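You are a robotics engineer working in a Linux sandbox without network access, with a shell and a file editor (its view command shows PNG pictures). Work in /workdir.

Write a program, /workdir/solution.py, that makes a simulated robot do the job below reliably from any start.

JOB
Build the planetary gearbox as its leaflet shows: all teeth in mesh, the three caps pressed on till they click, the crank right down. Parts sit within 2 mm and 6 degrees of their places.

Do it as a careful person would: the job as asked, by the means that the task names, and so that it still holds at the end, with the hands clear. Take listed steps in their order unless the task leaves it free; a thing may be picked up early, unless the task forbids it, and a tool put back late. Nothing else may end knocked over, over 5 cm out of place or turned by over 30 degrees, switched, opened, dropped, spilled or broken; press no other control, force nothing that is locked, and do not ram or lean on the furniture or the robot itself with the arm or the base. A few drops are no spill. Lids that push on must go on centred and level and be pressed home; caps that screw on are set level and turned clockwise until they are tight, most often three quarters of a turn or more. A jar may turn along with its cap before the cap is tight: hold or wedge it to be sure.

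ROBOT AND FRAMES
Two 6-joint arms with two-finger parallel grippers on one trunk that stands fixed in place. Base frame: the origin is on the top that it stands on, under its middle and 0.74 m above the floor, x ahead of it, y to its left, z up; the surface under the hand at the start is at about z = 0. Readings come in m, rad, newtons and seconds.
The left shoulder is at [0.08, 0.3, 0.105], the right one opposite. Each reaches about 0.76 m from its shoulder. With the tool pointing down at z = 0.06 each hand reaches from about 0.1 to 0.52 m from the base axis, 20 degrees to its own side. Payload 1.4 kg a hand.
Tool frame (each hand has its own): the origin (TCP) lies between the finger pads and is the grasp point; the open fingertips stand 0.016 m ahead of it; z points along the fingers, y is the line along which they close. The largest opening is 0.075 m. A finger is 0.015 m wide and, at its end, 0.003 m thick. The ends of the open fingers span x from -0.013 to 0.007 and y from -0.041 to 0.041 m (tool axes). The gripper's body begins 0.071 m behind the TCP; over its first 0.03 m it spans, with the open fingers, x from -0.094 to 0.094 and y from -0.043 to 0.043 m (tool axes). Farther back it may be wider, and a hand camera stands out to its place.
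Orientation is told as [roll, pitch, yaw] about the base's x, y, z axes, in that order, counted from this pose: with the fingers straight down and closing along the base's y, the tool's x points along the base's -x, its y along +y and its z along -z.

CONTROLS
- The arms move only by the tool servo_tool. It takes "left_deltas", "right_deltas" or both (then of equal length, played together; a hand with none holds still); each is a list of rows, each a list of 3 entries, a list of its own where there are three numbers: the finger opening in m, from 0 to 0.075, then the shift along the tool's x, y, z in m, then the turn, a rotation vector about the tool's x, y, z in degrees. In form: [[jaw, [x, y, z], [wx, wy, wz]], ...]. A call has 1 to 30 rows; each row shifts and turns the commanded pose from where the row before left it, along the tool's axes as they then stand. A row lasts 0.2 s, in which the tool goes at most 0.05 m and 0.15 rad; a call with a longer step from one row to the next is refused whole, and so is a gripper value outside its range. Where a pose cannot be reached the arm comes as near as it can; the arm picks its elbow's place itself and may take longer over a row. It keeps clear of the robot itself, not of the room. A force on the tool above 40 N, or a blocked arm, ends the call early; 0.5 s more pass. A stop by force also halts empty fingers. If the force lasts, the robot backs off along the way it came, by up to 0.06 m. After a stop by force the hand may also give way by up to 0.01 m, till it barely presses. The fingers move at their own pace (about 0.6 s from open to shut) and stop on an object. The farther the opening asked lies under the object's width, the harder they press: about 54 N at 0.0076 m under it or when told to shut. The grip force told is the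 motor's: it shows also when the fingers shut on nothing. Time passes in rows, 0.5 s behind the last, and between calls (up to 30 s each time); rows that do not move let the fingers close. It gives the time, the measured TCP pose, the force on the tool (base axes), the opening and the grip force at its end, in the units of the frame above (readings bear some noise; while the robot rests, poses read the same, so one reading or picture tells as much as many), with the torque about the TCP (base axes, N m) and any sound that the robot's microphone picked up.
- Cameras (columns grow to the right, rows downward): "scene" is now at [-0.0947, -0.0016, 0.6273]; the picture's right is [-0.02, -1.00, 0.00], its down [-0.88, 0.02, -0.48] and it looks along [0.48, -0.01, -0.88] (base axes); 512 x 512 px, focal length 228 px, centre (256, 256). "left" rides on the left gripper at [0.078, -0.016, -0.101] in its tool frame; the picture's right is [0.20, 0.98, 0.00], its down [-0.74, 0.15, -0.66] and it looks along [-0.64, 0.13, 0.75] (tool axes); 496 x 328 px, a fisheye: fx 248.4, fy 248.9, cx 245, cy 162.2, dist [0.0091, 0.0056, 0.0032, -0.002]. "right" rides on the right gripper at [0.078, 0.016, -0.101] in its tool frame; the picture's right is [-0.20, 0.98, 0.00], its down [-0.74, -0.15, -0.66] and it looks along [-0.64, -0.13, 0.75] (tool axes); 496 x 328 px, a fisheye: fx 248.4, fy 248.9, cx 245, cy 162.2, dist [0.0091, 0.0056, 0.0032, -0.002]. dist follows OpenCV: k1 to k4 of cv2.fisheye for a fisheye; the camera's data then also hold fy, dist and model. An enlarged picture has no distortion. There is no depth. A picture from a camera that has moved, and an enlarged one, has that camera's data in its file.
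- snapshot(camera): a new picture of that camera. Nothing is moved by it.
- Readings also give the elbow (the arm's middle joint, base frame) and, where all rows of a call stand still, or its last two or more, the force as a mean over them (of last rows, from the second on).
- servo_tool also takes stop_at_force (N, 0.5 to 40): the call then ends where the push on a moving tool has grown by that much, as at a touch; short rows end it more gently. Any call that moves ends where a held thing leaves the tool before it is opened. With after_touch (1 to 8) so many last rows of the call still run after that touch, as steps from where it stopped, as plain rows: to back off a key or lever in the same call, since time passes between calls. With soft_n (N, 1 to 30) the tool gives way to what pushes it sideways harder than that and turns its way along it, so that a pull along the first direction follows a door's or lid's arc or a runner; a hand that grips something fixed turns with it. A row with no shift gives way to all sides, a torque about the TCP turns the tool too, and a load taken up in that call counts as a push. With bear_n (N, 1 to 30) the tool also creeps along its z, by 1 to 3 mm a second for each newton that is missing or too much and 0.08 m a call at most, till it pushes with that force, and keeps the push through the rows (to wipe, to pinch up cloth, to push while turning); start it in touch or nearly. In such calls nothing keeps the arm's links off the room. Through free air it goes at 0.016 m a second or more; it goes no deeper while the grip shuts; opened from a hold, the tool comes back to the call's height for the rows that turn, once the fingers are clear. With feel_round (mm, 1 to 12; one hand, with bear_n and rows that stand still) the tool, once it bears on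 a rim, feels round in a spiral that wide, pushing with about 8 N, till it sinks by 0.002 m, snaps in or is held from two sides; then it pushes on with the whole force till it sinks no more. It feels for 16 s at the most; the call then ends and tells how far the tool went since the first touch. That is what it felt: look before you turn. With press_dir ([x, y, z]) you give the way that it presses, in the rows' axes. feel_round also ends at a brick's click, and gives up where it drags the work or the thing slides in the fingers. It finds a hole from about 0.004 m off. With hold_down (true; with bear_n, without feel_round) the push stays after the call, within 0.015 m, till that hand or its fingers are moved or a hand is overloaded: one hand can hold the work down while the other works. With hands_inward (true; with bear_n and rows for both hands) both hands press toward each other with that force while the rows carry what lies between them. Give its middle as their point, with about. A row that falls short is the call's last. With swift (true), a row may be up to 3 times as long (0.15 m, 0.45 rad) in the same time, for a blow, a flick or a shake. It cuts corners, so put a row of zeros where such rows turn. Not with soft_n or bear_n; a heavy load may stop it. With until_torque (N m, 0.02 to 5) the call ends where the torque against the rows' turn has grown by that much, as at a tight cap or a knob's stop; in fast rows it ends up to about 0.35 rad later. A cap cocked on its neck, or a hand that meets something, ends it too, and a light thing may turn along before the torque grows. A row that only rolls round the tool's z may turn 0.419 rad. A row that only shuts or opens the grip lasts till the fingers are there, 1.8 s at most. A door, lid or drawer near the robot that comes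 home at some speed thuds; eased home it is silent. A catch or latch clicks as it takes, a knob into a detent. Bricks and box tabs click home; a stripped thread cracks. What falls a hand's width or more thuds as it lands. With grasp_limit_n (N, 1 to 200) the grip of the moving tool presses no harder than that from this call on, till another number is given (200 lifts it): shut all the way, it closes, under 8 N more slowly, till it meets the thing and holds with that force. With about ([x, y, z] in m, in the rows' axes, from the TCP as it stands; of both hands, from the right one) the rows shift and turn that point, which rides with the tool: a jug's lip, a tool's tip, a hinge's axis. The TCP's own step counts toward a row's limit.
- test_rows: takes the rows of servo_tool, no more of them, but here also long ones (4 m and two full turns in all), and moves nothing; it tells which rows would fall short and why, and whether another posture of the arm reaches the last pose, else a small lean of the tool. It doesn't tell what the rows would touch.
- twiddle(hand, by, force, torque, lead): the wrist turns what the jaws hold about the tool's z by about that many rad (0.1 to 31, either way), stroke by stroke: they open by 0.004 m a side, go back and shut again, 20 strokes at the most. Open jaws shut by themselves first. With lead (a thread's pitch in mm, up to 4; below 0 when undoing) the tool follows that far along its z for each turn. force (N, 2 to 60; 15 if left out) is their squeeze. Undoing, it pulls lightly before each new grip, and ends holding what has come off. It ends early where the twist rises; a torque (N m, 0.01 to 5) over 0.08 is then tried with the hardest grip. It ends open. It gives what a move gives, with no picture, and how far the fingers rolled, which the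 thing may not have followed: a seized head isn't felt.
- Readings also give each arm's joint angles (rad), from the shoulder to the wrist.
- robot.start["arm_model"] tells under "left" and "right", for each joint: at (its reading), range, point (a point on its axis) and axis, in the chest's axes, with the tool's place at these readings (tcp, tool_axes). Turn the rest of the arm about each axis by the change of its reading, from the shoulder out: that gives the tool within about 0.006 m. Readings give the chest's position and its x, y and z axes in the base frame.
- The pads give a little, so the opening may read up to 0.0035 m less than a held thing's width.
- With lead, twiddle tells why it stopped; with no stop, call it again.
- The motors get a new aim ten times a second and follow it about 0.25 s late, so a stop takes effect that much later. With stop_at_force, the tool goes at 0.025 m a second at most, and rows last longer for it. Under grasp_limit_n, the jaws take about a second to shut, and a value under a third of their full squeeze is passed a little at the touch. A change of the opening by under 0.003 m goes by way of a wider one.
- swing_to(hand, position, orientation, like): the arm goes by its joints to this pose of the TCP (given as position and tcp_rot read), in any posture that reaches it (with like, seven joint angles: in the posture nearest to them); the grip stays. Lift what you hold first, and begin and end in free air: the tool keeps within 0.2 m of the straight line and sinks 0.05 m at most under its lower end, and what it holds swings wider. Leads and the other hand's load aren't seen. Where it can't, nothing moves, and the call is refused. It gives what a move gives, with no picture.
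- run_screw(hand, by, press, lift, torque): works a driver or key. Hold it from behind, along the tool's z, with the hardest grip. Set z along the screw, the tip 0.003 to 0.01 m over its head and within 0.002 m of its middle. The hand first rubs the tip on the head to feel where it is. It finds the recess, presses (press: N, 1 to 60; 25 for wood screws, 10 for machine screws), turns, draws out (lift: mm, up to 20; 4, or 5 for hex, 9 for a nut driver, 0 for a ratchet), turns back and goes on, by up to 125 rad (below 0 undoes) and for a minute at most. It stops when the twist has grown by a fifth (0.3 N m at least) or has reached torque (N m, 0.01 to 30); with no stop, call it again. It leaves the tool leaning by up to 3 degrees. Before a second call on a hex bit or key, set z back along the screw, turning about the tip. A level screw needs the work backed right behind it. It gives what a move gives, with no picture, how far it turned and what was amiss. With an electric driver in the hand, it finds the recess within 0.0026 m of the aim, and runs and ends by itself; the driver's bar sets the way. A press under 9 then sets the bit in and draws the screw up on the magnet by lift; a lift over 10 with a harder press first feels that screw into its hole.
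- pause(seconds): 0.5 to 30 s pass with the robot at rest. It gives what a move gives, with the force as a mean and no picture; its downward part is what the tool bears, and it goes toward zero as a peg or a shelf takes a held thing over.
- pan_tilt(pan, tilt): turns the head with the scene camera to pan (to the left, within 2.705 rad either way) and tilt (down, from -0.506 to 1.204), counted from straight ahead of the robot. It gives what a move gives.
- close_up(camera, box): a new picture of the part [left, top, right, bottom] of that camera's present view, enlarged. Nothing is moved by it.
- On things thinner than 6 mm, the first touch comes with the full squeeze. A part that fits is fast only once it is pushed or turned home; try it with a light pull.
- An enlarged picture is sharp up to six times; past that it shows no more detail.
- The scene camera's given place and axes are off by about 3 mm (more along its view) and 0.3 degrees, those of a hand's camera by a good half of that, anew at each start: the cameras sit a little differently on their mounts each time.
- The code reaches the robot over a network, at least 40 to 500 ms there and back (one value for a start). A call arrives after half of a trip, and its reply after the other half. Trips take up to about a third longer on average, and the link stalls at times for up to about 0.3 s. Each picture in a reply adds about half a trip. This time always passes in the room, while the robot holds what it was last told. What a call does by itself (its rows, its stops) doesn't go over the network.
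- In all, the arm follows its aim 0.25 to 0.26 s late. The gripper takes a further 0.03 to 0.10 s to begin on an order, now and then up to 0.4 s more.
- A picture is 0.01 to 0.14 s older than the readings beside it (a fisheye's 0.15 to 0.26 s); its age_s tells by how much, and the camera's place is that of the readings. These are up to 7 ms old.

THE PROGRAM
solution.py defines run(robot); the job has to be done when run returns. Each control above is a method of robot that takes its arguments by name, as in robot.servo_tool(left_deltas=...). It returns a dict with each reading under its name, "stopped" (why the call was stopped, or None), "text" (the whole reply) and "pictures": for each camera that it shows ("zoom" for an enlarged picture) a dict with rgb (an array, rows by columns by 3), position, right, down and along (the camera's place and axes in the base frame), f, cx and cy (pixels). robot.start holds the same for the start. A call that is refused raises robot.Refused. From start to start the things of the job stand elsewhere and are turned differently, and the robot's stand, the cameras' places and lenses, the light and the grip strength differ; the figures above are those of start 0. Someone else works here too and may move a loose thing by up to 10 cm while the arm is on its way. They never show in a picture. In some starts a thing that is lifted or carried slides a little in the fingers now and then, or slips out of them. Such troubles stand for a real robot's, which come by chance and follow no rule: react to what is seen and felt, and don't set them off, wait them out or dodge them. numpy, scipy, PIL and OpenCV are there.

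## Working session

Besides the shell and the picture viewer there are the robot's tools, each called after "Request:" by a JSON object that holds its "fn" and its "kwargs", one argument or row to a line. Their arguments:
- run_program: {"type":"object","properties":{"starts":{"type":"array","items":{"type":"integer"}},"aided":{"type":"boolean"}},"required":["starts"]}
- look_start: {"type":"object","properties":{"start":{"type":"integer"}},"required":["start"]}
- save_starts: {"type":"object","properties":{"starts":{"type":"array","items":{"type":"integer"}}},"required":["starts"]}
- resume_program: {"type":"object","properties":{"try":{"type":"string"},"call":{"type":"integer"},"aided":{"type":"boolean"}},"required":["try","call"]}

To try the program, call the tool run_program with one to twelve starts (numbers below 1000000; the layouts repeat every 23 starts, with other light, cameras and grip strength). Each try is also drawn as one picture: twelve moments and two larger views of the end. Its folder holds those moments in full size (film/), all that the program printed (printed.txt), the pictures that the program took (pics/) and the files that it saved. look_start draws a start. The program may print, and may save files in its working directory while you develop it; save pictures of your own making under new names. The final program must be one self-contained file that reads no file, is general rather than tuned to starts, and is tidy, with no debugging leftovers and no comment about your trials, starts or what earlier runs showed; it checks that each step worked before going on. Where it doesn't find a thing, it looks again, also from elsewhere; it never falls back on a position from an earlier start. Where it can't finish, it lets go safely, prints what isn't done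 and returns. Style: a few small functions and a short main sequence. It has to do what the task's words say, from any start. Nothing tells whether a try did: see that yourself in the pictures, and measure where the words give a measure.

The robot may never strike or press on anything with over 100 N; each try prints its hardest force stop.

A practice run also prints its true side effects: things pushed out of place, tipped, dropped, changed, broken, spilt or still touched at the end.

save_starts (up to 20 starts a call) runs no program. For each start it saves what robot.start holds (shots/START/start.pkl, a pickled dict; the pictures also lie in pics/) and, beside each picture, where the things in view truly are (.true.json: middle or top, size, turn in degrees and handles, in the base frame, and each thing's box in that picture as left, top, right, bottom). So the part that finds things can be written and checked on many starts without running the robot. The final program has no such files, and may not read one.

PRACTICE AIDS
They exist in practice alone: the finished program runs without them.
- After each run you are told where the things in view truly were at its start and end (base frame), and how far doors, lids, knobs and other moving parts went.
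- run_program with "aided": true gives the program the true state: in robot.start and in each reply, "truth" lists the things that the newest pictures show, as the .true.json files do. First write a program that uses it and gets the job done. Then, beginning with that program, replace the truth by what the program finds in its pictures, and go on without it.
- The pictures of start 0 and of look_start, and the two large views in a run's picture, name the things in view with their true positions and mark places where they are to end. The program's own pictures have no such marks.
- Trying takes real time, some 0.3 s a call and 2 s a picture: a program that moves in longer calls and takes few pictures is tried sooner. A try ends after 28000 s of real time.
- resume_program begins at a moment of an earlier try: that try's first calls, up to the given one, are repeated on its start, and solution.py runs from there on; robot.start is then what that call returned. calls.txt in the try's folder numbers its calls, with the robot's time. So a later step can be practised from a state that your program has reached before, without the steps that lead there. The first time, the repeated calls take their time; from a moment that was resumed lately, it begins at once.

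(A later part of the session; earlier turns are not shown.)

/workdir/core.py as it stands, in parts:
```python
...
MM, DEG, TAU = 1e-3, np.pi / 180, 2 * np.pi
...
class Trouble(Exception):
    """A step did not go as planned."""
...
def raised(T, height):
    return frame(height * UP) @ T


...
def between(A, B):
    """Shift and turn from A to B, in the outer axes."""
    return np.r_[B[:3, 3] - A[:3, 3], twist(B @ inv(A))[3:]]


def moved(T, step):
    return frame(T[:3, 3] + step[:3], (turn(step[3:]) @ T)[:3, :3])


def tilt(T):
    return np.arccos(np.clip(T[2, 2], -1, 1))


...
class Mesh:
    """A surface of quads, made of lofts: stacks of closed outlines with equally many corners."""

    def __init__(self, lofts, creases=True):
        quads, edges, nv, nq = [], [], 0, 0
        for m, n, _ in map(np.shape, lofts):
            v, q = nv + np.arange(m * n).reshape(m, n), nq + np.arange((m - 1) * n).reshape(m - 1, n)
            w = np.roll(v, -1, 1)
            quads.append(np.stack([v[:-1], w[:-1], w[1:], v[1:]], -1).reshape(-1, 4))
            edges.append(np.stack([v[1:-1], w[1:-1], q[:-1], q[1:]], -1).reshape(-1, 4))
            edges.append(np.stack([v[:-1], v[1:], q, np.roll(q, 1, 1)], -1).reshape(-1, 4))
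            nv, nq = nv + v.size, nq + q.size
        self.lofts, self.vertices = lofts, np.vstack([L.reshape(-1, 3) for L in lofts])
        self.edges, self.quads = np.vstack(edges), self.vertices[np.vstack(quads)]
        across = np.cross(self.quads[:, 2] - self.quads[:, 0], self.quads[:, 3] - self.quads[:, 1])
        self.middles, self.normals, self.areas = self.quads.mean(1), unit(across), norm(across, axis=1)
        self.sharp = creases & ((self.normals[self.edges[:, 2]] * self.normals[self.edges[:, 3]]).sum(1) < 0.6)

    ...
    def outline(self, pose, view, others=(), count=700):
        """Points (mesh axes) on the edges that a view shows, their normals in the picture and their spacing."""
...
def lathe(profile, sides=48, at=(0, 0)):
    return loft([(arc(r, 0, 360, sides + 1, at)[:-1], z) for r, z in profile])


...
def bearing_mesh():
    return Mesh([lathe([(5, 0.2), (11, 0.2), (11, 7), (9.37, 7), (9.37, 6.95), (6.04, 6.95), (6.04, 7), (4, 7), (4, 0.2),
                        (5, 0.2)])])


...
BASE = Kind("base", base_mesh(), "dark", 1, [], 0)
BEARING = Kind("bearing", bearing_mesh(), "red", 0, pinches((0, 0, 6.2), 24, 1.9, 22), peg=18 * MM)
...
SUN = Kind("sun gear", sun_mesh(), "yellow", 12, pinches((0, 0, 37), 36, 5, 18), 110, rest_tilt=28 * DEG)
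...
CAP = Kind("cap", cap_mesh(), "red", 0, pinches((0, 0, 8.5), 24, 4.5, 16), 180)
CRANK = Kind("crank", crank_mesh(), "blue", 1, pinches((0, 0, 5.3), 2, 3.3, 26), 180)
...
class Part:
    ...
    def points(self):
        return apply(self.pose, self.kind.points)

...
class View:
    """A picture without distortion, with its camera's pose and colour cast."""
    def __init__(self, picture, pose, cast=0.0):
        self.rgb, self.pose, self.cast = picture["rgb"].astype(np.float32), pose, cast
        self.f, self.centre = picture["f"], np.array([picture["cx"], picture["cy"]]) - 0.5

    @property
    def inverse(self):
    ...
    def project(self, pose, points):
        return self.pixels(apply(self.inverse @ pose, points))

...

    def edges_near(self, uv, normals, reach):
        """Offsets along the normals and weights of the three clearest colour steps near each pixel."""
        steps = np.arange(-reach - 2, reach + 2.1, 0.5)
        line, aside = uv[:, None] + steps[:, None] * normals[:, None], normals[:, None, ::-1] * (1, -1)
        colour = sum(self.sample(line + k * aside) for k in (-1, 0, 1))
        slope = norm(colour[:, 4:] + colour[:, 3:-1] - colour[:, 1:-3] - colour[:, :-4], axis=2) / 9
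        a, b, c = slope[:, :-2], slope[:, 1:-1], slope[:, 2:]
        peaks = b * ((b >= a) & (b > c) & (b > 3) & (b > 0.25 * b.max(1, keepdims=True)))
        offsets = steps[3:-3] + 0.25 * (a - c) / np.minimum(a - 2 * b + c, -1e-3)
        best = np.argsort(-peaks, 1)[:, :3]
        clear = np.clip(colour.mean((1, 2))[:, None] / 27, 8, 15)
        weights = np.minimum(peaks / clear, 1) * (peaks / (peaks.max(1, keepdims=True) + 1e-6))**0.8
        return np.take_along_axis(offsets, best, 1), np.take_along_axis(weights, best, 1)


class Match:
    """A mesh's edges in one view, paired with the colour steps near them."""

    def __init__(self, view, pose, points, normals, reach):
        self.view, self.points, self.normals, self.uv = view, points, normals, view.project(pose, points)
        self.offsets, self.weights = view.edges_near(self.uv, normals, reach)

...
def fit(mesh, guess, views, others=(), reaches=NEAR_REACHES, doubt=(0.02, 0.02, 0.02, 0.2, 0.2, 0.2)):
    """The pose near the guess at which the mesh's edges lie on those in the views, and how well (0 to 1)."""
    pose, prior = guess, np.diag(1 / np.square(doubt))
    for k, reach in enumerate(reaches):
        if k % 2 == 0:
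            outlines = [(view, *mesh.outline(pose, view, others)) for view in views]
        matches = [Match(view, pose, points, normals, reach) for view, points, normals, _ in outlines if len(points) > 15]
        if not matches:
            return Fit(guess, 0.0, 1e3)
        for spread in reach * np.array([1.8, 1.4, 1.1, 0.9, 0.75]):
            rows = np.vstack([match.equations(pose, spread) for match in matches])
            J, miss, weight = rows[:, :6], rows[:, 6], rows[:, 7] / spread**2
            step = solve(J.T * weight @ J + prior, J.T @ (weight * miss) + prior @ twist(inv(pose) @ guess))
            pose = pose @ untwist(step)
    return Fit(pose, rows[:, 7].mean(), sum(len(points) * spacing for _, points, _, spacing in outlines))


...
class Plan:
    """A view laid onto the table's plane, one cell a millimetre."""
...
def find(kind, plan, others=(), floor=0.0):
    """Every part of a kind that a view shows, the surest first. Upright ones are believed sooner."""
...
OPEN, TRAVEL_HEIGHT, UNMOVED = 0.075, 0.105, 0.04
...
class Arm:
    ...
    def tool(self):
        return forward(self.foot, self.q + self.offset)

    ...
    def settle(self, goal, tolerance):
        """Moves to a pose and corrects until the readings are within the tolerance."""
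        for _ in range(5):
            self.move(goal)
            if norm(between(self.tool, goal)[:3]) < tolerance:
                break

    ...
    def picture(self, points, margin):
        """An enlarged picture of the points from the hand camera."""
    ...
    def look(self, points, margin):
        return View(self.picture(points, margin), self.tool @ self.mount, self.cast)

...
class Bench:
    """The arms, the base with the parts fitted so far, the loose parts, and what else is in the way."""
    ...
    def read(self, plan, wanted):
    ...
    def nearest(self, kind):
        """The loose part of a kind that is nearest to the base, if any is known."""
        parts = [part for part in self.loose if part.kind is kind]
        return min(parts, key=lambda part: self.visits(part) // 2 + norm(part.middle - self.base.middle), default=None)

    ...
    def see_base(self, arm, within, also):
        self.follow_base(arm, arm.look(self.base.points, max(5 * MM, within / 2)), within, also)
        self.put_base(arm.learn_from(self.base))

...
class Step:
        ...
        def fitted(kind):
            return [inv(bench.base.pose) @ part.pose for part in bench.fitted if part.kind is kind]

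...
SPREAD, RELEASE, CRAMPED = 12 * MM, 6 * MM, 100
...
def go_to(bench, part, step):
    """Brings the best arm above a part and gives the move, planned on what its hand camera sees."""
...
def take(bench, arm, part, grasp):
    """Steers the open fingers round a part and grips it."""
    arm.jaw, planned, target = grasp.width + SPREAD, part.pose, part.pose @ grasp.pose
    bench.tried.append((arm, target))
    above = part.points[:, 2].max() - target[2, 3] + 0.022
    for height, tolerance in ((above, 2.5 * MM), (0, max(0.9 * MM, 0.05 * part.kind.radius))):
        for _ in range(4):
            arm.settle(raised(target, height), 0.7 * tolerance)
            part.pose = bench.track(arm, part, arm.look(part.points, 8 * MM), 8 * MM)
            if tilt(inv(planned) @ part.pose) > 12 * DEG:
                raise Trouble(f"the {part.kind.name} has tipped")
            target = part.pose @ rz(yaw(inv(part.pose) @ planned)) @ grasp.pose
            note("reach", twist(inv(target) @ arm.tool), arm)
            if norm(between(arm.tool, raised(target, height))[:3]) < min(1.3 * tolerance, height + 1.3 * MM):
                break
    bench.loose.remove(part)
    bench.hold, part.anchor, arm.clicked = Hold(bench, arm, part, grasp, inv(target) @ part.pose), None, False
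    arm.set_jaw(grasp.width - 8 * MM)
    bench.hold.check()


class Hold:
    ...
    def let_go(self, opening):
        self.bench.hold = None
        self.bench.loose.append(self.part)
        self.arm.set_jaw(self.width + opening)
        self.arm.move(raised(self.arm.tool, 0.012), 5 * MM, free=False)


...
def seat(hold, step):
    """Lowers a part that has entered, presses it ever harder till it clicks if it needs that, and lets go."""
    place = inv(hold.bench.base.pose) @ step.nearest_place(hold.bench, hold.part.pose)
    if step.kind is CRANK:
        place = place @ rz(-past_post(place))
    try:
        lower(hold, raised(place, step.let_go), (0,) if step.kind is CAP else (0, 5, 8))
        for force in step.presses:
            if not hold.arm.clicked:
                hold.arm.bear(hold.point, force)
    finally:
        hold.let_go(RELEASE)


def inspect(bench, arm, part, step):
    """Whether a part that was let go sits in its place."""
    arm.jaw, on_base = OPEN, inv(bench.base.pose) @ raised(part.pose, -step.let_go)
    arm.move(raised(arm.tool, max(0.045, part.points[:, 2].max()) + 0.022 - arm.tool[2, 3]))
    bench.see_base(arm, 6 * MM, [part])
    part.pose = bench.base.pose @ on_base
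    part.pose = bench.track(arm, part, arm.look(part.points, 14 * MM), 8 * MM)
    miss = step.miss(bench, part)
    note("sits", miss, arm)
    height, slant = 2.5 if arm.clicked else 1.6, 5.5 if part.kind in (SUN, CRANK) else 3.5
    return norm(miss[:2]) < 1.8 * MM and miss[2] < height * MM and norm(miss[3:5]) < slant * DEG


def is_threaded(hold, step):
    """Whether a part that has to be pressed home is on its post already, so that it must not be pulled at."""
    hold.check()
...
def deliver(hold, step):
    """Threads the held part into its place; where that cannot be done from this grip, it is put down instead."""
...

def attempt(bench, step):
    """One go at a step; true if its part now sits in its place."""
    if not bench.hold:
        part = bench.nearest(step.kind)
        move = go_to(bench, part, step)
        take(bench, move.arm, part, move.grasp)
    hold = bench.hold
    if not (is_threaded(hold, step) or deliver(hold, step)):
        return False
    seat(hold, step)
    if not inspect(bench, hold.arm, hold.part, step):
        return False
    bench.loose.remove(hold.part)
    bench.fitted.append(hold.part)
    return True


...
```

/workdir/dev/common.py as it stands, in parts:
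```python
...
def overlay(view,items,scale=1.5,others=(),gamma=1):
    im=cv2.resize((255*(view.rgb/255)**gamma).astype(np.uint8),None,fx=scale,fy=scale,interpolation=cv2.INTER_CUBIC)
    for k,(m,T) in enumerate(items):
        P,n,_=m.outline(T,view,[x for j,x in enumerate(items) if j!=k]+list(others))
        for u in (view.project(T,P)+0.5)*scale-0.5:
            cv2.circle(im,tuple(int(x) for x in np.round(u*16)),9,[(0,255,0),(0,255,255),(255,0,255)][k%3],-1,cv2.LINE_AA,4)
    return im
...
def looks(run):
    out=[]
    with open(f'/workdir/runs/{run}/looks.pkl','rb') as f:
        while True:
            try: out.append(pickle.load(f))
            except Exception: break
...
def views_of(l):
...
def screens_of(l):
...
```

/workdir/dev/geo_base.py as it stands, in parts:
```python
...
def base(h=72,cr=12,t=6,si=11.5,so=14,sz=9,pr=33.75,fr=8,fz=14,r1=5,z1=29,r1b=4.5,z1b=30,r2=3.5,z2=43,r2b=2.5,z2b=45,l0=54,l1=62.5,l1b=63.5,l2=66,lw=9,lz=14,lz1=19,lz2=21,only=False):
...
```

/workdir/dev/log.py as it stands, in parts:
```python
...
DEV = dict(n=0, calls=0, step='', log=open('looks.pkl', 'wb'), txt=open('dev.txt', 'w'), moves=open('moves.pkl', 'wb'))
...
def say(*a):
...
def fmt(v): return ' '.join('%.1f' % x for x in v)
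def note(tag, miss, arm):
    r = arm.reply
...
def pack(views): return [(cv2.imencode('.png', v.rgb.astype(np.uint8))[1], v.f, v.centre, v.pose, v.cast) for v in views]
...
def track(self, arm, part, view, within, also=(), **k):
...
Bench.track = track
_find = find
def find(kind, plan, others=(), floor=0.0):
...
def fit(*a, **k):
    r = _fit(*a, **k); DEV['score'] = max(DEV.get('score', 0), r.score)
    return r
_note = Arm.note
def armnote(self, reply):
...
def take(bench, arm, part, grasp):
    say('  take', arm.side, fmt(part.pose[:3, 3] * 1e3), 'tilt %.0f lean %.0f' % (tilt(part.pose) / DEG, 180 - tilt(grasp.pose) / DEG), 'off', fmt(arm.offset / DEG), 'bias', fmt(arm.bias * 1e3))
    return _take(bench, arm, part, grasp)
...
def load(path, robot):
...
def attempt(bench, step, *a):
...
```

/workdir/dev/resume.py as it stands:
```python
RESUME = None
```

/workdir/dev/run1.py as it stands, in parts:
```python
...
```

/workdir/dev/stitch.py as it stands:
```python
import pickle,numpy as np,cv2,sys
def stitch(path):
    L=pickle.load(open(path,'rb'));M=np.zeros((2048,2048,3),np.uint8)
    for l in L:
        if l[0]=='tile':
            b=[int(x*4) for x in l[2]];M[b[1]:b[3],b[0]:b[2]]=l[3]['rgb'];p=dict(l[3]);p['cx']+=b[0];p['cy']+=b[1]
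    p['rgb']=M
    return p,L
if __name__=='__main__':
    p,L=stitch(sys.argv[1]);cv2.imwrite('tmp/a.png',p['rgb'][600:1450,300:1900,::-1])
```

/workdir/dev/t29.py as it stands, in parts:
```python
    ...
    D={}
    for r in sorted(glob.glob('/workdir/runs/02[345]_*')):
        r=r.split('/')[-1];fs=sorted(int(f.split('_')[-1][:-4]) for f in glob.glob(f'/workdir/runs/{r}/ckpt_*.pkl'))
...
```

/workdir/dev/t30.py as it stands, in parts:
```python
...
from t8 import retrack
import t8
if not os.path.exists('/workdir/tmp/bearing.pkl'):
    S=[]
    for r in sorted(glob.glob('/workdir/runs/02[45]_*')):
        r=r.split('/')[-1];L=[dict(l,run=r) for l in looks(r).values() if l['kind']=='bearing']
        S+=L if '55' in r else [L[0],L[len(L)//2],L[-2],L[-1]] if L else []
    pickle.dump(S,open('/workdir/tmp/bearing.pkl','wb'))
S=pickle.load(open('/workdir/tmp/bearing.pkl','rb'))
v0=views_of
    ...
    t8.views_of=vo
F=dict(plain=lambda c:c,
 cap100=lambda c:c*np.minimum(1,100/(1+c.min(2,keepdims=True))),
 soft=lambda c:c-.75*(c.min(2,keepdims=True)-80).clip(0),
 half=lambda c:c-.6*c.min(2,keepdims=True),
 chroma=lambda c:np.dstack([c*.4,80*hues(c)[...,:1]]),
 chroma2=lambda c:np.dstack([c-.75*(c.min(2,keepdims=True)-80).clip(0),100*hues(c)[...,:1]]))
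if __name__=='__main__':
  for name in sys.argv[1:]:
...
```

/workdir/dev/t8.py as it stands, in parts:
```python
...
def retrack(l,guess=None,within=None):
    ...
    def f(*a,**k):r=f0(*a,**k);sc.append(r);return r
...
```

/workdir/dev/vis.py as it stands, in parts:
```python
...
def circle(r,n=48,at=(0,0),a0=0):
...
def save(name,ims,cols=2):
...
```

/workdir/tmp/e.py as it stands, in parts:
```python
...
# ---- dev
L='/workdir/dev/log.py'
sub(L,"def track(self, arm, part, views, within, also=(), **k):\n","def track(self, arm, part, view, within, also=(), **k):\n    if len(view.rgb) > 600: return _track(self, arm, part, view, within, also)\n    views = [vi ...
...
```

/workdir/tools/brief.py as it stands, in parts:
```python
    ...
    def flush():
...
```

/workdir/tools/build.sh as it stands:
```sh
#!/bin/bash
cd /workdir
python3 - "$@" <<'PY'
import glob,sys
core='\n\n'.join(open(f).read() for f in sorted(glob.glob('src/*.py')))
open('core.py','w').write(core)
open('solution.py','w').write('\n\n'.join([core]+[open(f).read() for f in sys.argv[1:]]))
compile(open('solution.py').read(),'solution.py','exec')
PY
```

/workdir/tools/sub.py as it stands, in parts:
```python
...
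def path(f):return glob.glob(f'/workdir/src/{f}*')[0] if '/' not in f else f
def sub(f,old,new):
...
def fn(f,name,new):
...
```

```bash
cd /workdir && export OMP_NUM_THREADS=1 OPENBLAS_NUM_THREADS=1 && python3 - <<'E'
import sys;sys.path.insert(0,'tools')
from sub import *
sub('20','''stacks of closed outlines with equally many corners."""

    def __init__(self, lofts, creases=True):
''','''stacks of closed outlines with equally many corners.
    White above the level of glare is taken for a reflection in it."""

    def __init__(self, lofts, creases=True, glare=256):
''')
sub('20',"        self.lofts, self.vertices = lofts, np.vstack","        self.lofts, self.glare, self.vertices = lofts, glare, np.vstack")
sub('20',"                        (5, 0.2)])])","                        (5, 0.2)])], glare=100)")
sub('30',"def edges_near(self, uv, normals, reach):","def edges_near(self, uv, normals, reach, glare):")
sub('30',"for k in (-1, 0, 1))\n","for k in (-1, 0, 1))\n        colour /= np.maximum(1, colour.min(2, keepdims=True) / 3 / glare)\n")
sub('30',"def __init__(self, view, pose, points, normals, reach):","def __init__(self, view, pose, points, normals, reach, glare):")
sub('30',"view.edges_near(self.uv, normals, reach)","view.edges_near(self.uv, normals, reach, glare)")
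sub('30',"Match(view, pose, points, normals, reach) for","Match(view, pose, points, normals, reach, mesh.glare)\n                   for")
E
tools/build.sh; python3 - <<'E'
import sys;sys.path.insert(0,'/workdir/dev')
from t30 import *
for l in S:
    if '55' in l['run']:
        T,s,n=retrack(l)
        if T is None or s<.66 or tilt(T)>3*DEG or l['n'] in(18,33):print(l['run'],l['n'],'%.2f %.2f'%(l['score'],s),None if T is None else ('%.1f'%(tilt(T)/DEG),between(l['guess'],T)[:3]*1e3))
L=looks('025_start55')
for n in (1,3,34,35,36):
    l=L[n];print(n,[(f.pose[:3,3]*1e3,'%.1f %.2f'%(tilt(f.pose)/DEG,f.score)) for f in find(BEARING,Plan(views_of(l)[0]),floor=l['floor'])])
E
```

```text
024_start55 2 0.77 0.75 ('3.6', array([-2.92,  4.57,  7.1 ]))
024_start55 3 0.76 0.76 ('4.1', array([ 1.21, -1.45,  0.92]))
024_start55 4 0.76 0.74 ('4.0', array([-0.26,  0.36,  0.44]))
024_start55 5 0.78 0.75 ('6.6', array([-0.25, -0.1 ,  0.35]))
025_start55 7 0.78 0.60 ('8.9', array([ 1.3 , -0.21, -1.33]))
025_start55 18 0.48 0.70 ('2.6', array([-0.05,  0.01,  0.09]))
025_start55 19 0.78 0.73 ('24.9', array([-0.61, -0.47, -0.56]))
025_start55 33 0.53 0.82 ('0.4', array([-0.02,  0.12, -1.31]))
025_start55 38 0.67 0.55 ('1.8', array([1.12, 2.71, 0.47]))
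025_start55 39 0.60 0.51 ('1.8', array([-0.67, -0.55,  0.16]))
1 [(array([ 154.68, -274.78,   21.26]), '4.2 0.93')]
3 [(array([ 154.15, -270.53,    4.42]), '3.0 0.92')]
34 [(array([ 161.94, -128.71,    2.4 ]), '1.8 0.89')]
35 [(array([ 150.97, -109.18,   11.58]), '3.3 0.87')]
36 [(array([ 152.39, -133.51,    1.51]), '1.2 0.88')]
```

```bash
cd /workdir && export OMP_NUM_THREADS=1 OPENBLAS_NUM_THREADS=1 && python3 - <<'E'
import sys;sys.path.insert(0,'/workdir/dev')
from t30 import *
L=looks('025_start55');ims=[]
for n in (7,38,39):
    l=L[n];T,s,k=retrack(l);V=views_of(l)[0];print(tilt(l['pose'])/DEG,tilt(T)/DEG);V.rgb=F['cap100'](V.rgb)
    ims.append(overlay(V,[(BEARING.mesh,T)],.9,screens_of(l),.7))
save('/workdir/tmp/a.png',ims,3)
E
```

```text
4.415758163224834 8.875155278761088
1.7054986865829758 1.8269849064435635
1.708082499371606 1.8087185992640853
```

View /workdir/tmp/a.png

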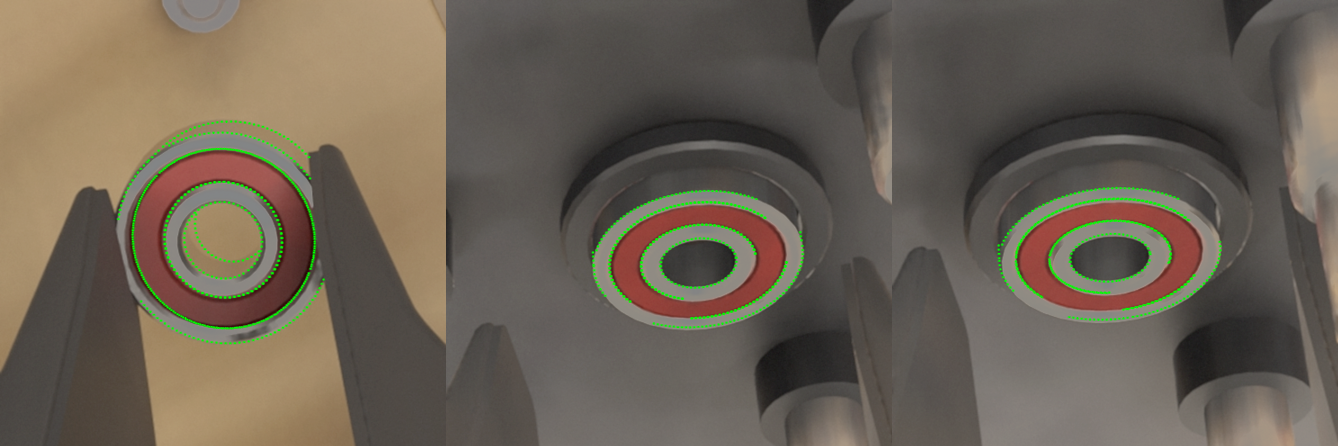

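```bash
cd /workdir && export OMP_NUM_THREADS=1 OPENBLAS_NUM_THREADS=1 && python3 - <<'E'
s=open('dev/t30.py').read()
s=s.replace("F=dict(plain=lambda c:c,","""BEARING.mesh.glare=256 if len(sys.argv)>1 and sys.argv[1]!='plain' else BEARING.mesh.glare
def cap(c,g):return c*np.minimum(1,g/(1+c.min(2,keepdims=True)))
F=dict(plain=lambda c:c,cap130=lambda c:cap(c,130),cap150=lambda c:cap(c,150),m50=lambda c:cap(c,50+np.median(c.min(2))),m70=lambda c:cap(c,70+np.median(c.min(2))),m35=lambda c:cap(c,max(100,35+np.median(c.min(2)))),
 sq=lambda c:20*np.sqrt(c+10),lg=lambda c:110*np.log(c+30),""")
open('dev/t30.py','w').write(s)
E
python3 dev/t30.py cap130 m50 sq & python3 dev/t30.py m70 m35 lg; wait
```

```text
m70 0 fail 0.0 88 s [0.66 0.7  0.74] d [0.05 0.14 0.57] [0.13 0.28 0.88] e [0.07 0.21] tilt [0.84 1.86 3.81]
m70 1 fail 0.0 38 s [0.53 0.58 0.71] d [0.04 0.16 1.62] [0.24 0.53 5.44] e [0.07 1.2 ] tilt [ 2.13  4.   24.44]
cap130 0 fail 0.0 88 s [0.65 0.7  0.74] d [0.05 0.13 0.58] [0.12 0.26 0.9 ] e [0.07 0.2 ] tilt [0.85 1.85 3.81]
cap130 1 fail 0.0 38 s [0.53 0.59 0.7 ] d [0.04 0.15 1.72] [0.26 0.71 3.98] e [0.05 1.18] tilt [ 2.14  3.99 24.46]
m50 0 fail 0.0 88 s [0.63 0.69 0.73] d [0.06 0.14 0.51] [0.15 0.27 0.82] e [0.09 0.31] tilt [0.83 1.94 3.81]
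m50 1 fail 0.0 38 s [0.51 0.65 0.73] d [0.04 0.14 1.87] [0.23 0.68 5.18] e [0.1  1.19] tilt [ 2.    3.88 24.44]
m35 0 fail 0.0 88 s [0.62 0.67 0.74] d [0.06 0.15 0.82] [0.16 0.3  0.96] e [0.09 0.34] tilt [0.85 2.05 3.81]
m35 1 fail 0.0 38 s [0.51 0.65 0.73] d [0.04 0.11 0.54] [0.24 0.74 2.71] e [0.11 1.19] tilt [ 2.01  3.89 24.44]
sq 0 fail 0.0 88 s [0.64 0.66 0.73] d [0.06 0.17 0.79] [0.13 0.33 1.17] e [0.22 0.42] tilt [0.85 1.94 3.85]
sq 1 fail 0.0 38 s [0.52 0.59 0.65] d [0.04 0.19 1.5 ] [0.25 1.31 4.25] e [0.23 1.37] tilt [ 2.22  3.8  24.41]
lg 0 fail 62.0 88 s [0.31 0.36 0.41] d [0.   0.12 0.66] [0.   0.27 0.69] e [0.   0.33] tilt [0.   1.2  3.78]
lg 1 fail 38.0 38 s [0.33 0.37 0.39] d [0. 0. 0.] [0. 0. 0.] e [0. 0.] tilt [0. 0. 0.]
```

```bash
cd /workdir && export OMP_NUM_THREADS=1 OPENBLAS_NUM_THREADS=1 && python3 - <<'E'
import sys;sys.path.insert(0,'tools')
from sub import *
sub('20',"White above the level of glare is taken for a reflection in it.","What is whiter than its surroundings by more than the glare is taken for a reflection in it.")
sub('20',"glare=100)","glare=45)")
sub('30',"colour.min(2, keepdims=True) / 3 / glare)","colour.min(2, keepdims=True) / 3 / (self.white + glare))")
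sub('30','''np.array([picture["cx"], picture["cy"]]) - 0.5
''','''np.array([picture["cx"], picture["cy"]]) - 0.5
        self.white = np.median(self.rgb[::8, ::8].min(2))
''')
fn('85','inspect','''def inspect(bench, arm, part, step):
    """Whether a part that was let go sits in its place; if so, it counts as fitted from now on."""
    arm.jaw, on_base = OPEN, inv(bench.base.pose) @ part.pose
    arm.move(raised(arm.tool, max(0, part.points[:, 2].max(initial=0.045) + 0.022 - arm.tool[2, 3])))
    bench.see_base(arm, 6 * MM, [part])
    part.pose = bench.base.pose @ on_base
    part.pose = bench.track(arm, part, arm.look(part.points, 14 * MM), 8 * MM)
    miss = step.miss(bench, part)
    note("sits", miss, arm)
    height, slant = 2.5 if arm.clicked else 1.6, 5.5 if part.kind in (SUN, CRANK) else 3.5
    if norm(miss[:2]) < 1.8 * MM and miss[2] < height * MM and norm(miss[3:5]) < slant * DEG:
        bench.loose.remove(part)
        bench.fitted.append(part)
    return part in bench.fitted
''')
sub('85','''        hold.let_go(RELEASE)
''','''        hold.let_go(RELEASE)
    hold.part.pose = raised(hold.part.pose, -step.let_go)
''')
fn('90','attempt','''def attempt(bench, step):
    """One go at a step; true if its part now sits in its place. One that is about there gets a second look first."""
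    if not bench.hold:
        part = bench.nearest(step.kind)
        move = go_to(bench, part, step)
        if norm(step.miss(bench, part)[:2]) < 0.03:
            bench.see_base(move.arm, 0.05, [part])
            if inspect(bench, move.arm, part, step):
                return True
        take(bench, move.arm, part, move.grasp)
    hold = bench.hold
    if not (is_threaded(hold, step) or deliver(hold, step)):
        return False
    seat(hold, step)
    return inspect(bench, hold.arm, hold.part, step)
''')
sub('80','''            arm.settle(raised(target, height), 0.7 * tolerance)
''','''            arm.settle(raised(target, height), 0.7 * tolerance)
            if arm.tool[2, 3] > target[2, 3] + height + 8 * MM:
                raise Trouble(f"the hand does not get down to the {part.kind.name}")
''')
s=open('dev/log.py').read()
s=s.replace("_find = find","""_follow = Bench.follow_base
def follow_base(self, arm, view, within, also=()):
    if len(view.rgb) > 600: return _follow(self, arm, view, within, also)
    DEV['n'] += 1; guess = self.base.pose; pose = None; DEV['bscore'] = 0
    others = [(o.kind.name, o.pose) for o in [*also, *self.fitted]]
    try:
        _follow(self, arm, view, within, also); pose = self.base.pose
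    finally:
        DEV['sbase'] = DEV['bscore']
        if within > 0.01: say('   base #%d' % DEV['n'], fmt(between(guess, self.base.pose) * np.repeat([1e3, 1 / DEG], 3)), 's%.2f' % DEV['bscore'])
        pickle.dump(dict(n=DEV['n'], step=DEV['step'], kind='base', guess=guess, pose=pose, score=DEV['bscore'], gap=arm.gap, tool=arm.tool, q=arm.q, side=arm.side,
            views=pack([view]), call=DEV['calls'], within=within, others=others), DEV['log']); DEV['log'].flush()
Bench.follow_base = follow_base
_find = find""")
s=s.replace("DEV['score'] = max(DEV.get('score', 0), r.score)\n","DEV['score'] = max(DEV.get('score', 0), r.score)\n    if a[0] is BASE.mesh: DEV['bscore'] = max(DEV.get('bscore', 0), r.score)\n")
s=s.replace("'bias', fmt(arm.bias * 1e3))","'foot', fmt((arm.foot - arm.plate) * 1e3))")
open('dev/log.py','w').write(s)
E
tools/build.sh; grep -h "reach" runs/02[45]_*/dev.txt | awk '{f=$13; if (f>7) print}' | cut -c1-110 | head -20; python3 dev/t30.py plain; cat dev/t5.py
```

```text
   reach #44 [2.5 0.3 -9.4 | 0.2 -0.3 0.1] F -0.4 -0.3 7.3 g33.5 s 0.73 0.72
   reach #45 [2.5 0.3 -9.3 | 0.2 -0.3 0.1] F -0.2 -2.6 8.9 g33.5 s 0.74 0.72
   reach #46 [2.6 0.3 -9.4 | 0.2 -0.2 0.1] F -0.1 -2.1 8.2 g33.5 s 0.75 0.72
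   reach #47 [2.6 0.3 -9.3 | 0.3 -0.2 0.1] F -0.4 -0.5 7.4 g33.5 s 0.75 0.72
   reach #116 [16.5 -1.6 -23.7 | -0.3 -1.3 -0.1] F 1.1 -1.5 19.9 g29.9 s 0.66 0.82
   reach #117 [16.4 -1.6 -23.7 | -0.4 -1.4 -0.2] F 1.4 -1.9 20.3 g29.9 s 0.68 0.82
   reach #118 [16.2 -1.4 -23.7 | -0.4 -1.3 -0.2] F 2.5 -0.8 20.8 g29.9 s 0.68 0.82
   reach #119 [16.3 -1.2 -23.9 | -0.4 -1.4 -0.2] F 1.6 -2.2 21.1 g29.9 s 0.68 0.82
plain 0 fail 0.0 88 s [0.64 0.68 0.73] d [0.06 0.14 0.54] [0.15 0.29 0.84] e [0.09 0.33] tilt [0.84 1.98 3.81]
plain 1 fail 0.0 38 s [0.5  0.66 0.73] d [0.04 0.15 0.38] [0.24 0.67 1.77] e [0.1  1.23] tilt [ 2.    3.9  24.44]
from common import *
for run in sys.argv[1:]:
    s=int(run.split('start')[1]);b=Bench(Fake(s));t0=time.time()
    P=Plan(panoramas(run)[0]);b.read(P,[st.kind for st in STEPS]);print(run,len(b.loose),[(p.kind.name,int(tilt(p.pose)/DEG)) for p in b.loose if p.floor is None],'%.0fs'%(time.time()-t0))
    o=[];t0=time.time()
    for st in STEPS:
        part=[p for p in b.loose if p.kind is st.kind][0]
        for k in range(3):
            m=best_move(b,part,st,1);d=bool(norm(m.goal[:2,3]-b.base.pose[:2,3])>.05)
            a=m.arm;o.append('%s%s %s c%.0f l%.0f'%('>'*d,st.kind.name[:3],a.side[0],m.cost,180-tilt(m.grasp.pose)/DEG)+(' t%.0f @%s'%(tilt(m.goal)/DEG,m.goal[:2,3]) if d else ''))
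            part.pose=m.goal
            if not d:break
        b.loose.remove(part);b.fitted.append(part)
    print('  ','|'.join(o),'%.0fs'%(time.time()-t0))
```

```bash
cd /workdir && export OMP_NUM_THREADS=1 OPENBLAS_NUM_THREADS=1 && sed -i 's/p.floor is None/p.anchor is None/' dev/t5.py && cat > dev/t31.py <<'E'
from common import *
import os
if not os.path.exists('/workdir/tmp/caps.pkl'):
    S=[];rng=np.random.default_rng(0)
    for r in sorted(glob.glob('/workdir/runs/02[345]_*')):
        r=r.split('/')[-1];L=[dict(l,run=r) for l in looks(r).values() if l['kind']=='cap' and l['pose'] is not None]
        L.sort(key=lambda l:l['score']);S+=L[:2]+[L[i] for i in rng.permutation(len(L))[:3]]
    pickle.dump(S,open('/workdir/tmp/caps.pkl','wb'))
S=pickle.load(open('/workdir/tmp/caps.pkl','rb'))
if __name__=='__main__':
  ims=[];seen=set()
  for l in sorted(S,key=lambda l:l['score']):
    if l['run'] in seen or len(ims)>=12:continue
    seen.add(l['run']);V=views_of(l)[0];T=l['pose']
    uv=V.project(T,CAP.points);c=(uv.min(0)+uv.max(0))/2;h=(uv.max(0)-uv.min(0)).max()*.62
    M=np.array([[160/h,0,160-c[0]*160/h],[0,160/h,160-c[1]*160/h]])
    im=cv2.warpAffine((255*(V.rgb/255)**.7).astype(np.uint8),M,(320,320),flags=cv2.INTER_CUBIC)
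    P,n,_=CAP.mesh.outline(T,V,screens_of(l),90)
    for u in V.project(T,P)@M[:,:2].T+M[:,2]:cv2.circle(im,tuple(int(x) for x in u),1,(0,255,0),-1)
    cv2.putText(im,'%s #%d %.2f'%(l['run'],l['n'],l['score']),(4,14),0,.45,(255,255,0));ims.append(im)
  save('/workdir/tmp/a.png',ims,4)
E
python3 dev/t31.py
```

```text
(no output)
```

View /workdir/tmp/a.png

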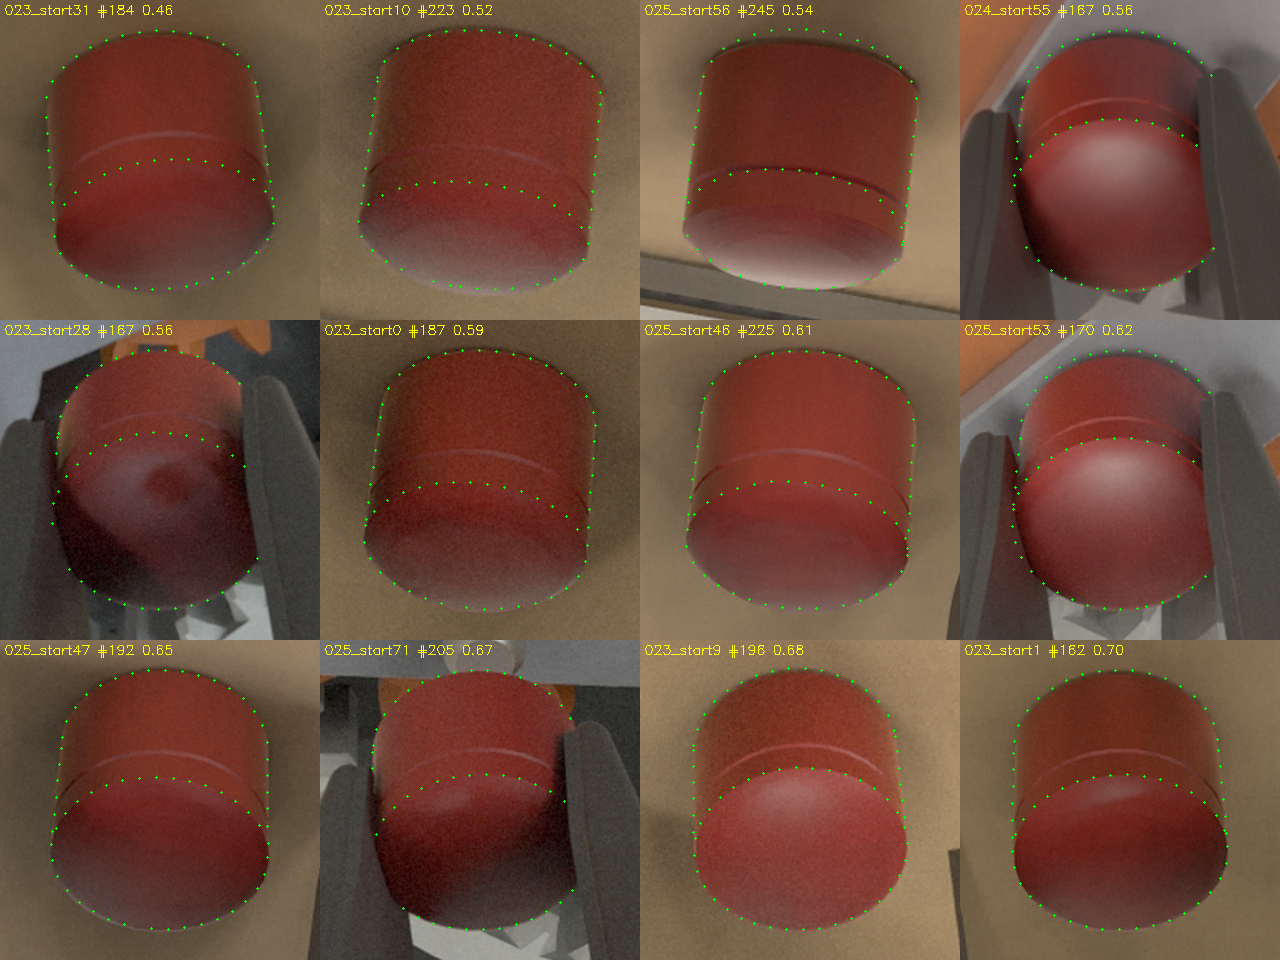

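```bash
cd /workdir && export OMP_NUM_THREADS=1 OPENBLAS_NUM_THREADS=1 && cat > dev/t32.py <<'E'
from t31 import *
from t8 import retrack
S=sorted(S,key=lambda l:l['score']);S=S[:40]+S[40::3]
M=dict(plain=CAP.mesh,**{'z%.1f'%z:Mesh([lathe([(0, 8.7), (3.85, 8.7), (3.85, 0), (8, 0), (8,z),(8.001,z),(8, z+.001), (8, 11.58), (7, 12.13), (0, 13)])]) for z in (8.8,9.0,9.2)})
for name in sys.argv[1:]:
    CAP.mesh=M[name];rng=np.random.default_rng(0);R=[]
    for l in S:
        T0=l['pose'];out=[]
        for k in range(2):
            T,s,n=retrack(l,moved(T0,rng.normal(size=6)*np.repeat([1.5*MM,3*DEG],3)));out.append((T,s))
        ok=all(T is not None for T,s in out)
        d=between(out[0][0],out[1][0]) if ok else np.zeros(6);e=between(T0,out[0][0]) if ok else np.zeros(6)
        R.append((not ok,min(s for T,s in out),norm(d[:3])*1e3,norm(d[3:5])/DEG,norm(e[:3])*1e3,tilt(out[0][0])/DEG if ok else 0))
    r=np.array(R);print(name,'fail',r[:,0].sum(),len(r),'s',np.percentile(r[:,1],[0,10,50]),'d',np.percentile(r[:,2],[50,90,100]),np.percentile(r[:,3],[50,90,100]),'e',np.percentile(r[:,4],[50,90]),'tilt',np.percentile(r[:,5],[50,90,100]),flush=True)
E
python3 dev/t32.py plain z8.8 & python3 dev/t32.py z9.0 z9.2; wait
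```

```text
plain fail 1.0 77 s [0.45 0.53 0.71] d [0.03 0.97 2.17] [ 0.11  1.44 10.73] e [0.03 0.32] tilt [ 0.6   2.   12.72]
z9.0 fail 2.0 77 s [0.42 0.55 0.63] d [0.06 0.5  4.16] [0.17 1.59 8.49] e [0.17 1.98] tilt [0.57 2.21 9.43]
z8.8 fail 2.0 77 s [0.41 0.53 0.72] d [ 0.04  0.38 11.12] [0.14 0.57 6.37] e [0.13 0.51] tilt [0.78 1.79 8.09]
z9.2 fail 2.0 77 s [0.4  0.53 0.69] d [0.04 0.72 6.33] [0.13 0.99 5.06] e [0.06 1.55] tilt [0.61 2.49 8.78]
```

```bash
cd /workdir && export OMP_NUM_THREADS=1 OPENBLAS_NUM_THREADS=1 && python3 - <<'E'
s=open('dev/t32.py').read()
s=s.replace("for name in sys.argv[1:]:\n","""import t8
def vo(l):
    p,f,c,T,cast=l['views'][0];im=cv2.imdecode(p,1);n=int(len(im)*K);k=n/len(im)
    return [View(dict(rgb=cv2.resize(im,(n,n),interpolation=cv2.INTER_LINEAR),f=f*k,cx=(c[0]+.5)*k,cy=(c[1]+.5)*k),T,cast)]
t8.views_of=vo
for name in sys.argv[1:]:
    name,K=name.split(':');K=float(K)
""").replace("print(name,","print(name,K,")
open('dev/t32.py','w').write(s)
E
python3 dev/t32.py plain:.7 z8.8:.7 & python3 dev/t32.py plain:.5 z8.8:.5; wait
```

```text
plain 0.5 fail 0.0 77 s [0.58 0.67 0.86] d [0.06 1.04 3.39] [ 0.36  8.99 12.92] e [0.23 0.85] tilt [ 0.87  6.72 12.93]
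plain 0.7 fail 0.0 77 s [0.5  0.6  0.79] d [0.05 1.91 8.07] [ 0.19  7.13 14.27] e [0.13 1.57] tilt [ 0.71  2.39 13.09]
z8.8 0.5 fail 1.0 77 s [0.36 0.66 0.8 ] d [0.08 0.79 2.85] [ 0.29  1.62 11.23] e [0.23 2.7 ] tilt [ 0.71  2.03 11.01]
z8.8 0.7 fail 1.0 77 s [0.45 0.63 0.79] d [0.06 1.08 4.63] [0.24 1.29 8.51] e [0.16 1.61] tilt [ 0.75  1.9  10.2 ]
```

```bash
cd /workdir && export OMP_NUM_THREADS=1 OPENBLAS_NUM_THREADS=1 && tools/build.sh && python3 dev/t5.py 025_start55 025_start56 | cut -c1-300 && tools/build.sh dev/log.py dev/resume.py dev/run1.py && cp -r src tmp/src_026
```

```text
025_start55 11 [] 14s
   bea r c4 l10|rin l c0 l0|pla l c0 l0|pla r c5 l10|pla r c1 l0|sun r c0 l0|car r c1 l0|cap r c1 l10|cap r c0 l0|cap r c2 l10|cra r c0 l0 3s
025_start56 11 [('sun gear', 109)] 20s
   bea r c0 l0|rin l c0 l0|pla l c0 l0|pla l c1 l0|pla l c0 l0|>sun r c14 l80 t30 @[0.29 0.18]|sun l c1 l10|car r c1 l0|cap l c1 l10|cap l c0 l0|cap l c2 l20|cra r c1 l0 4s
```

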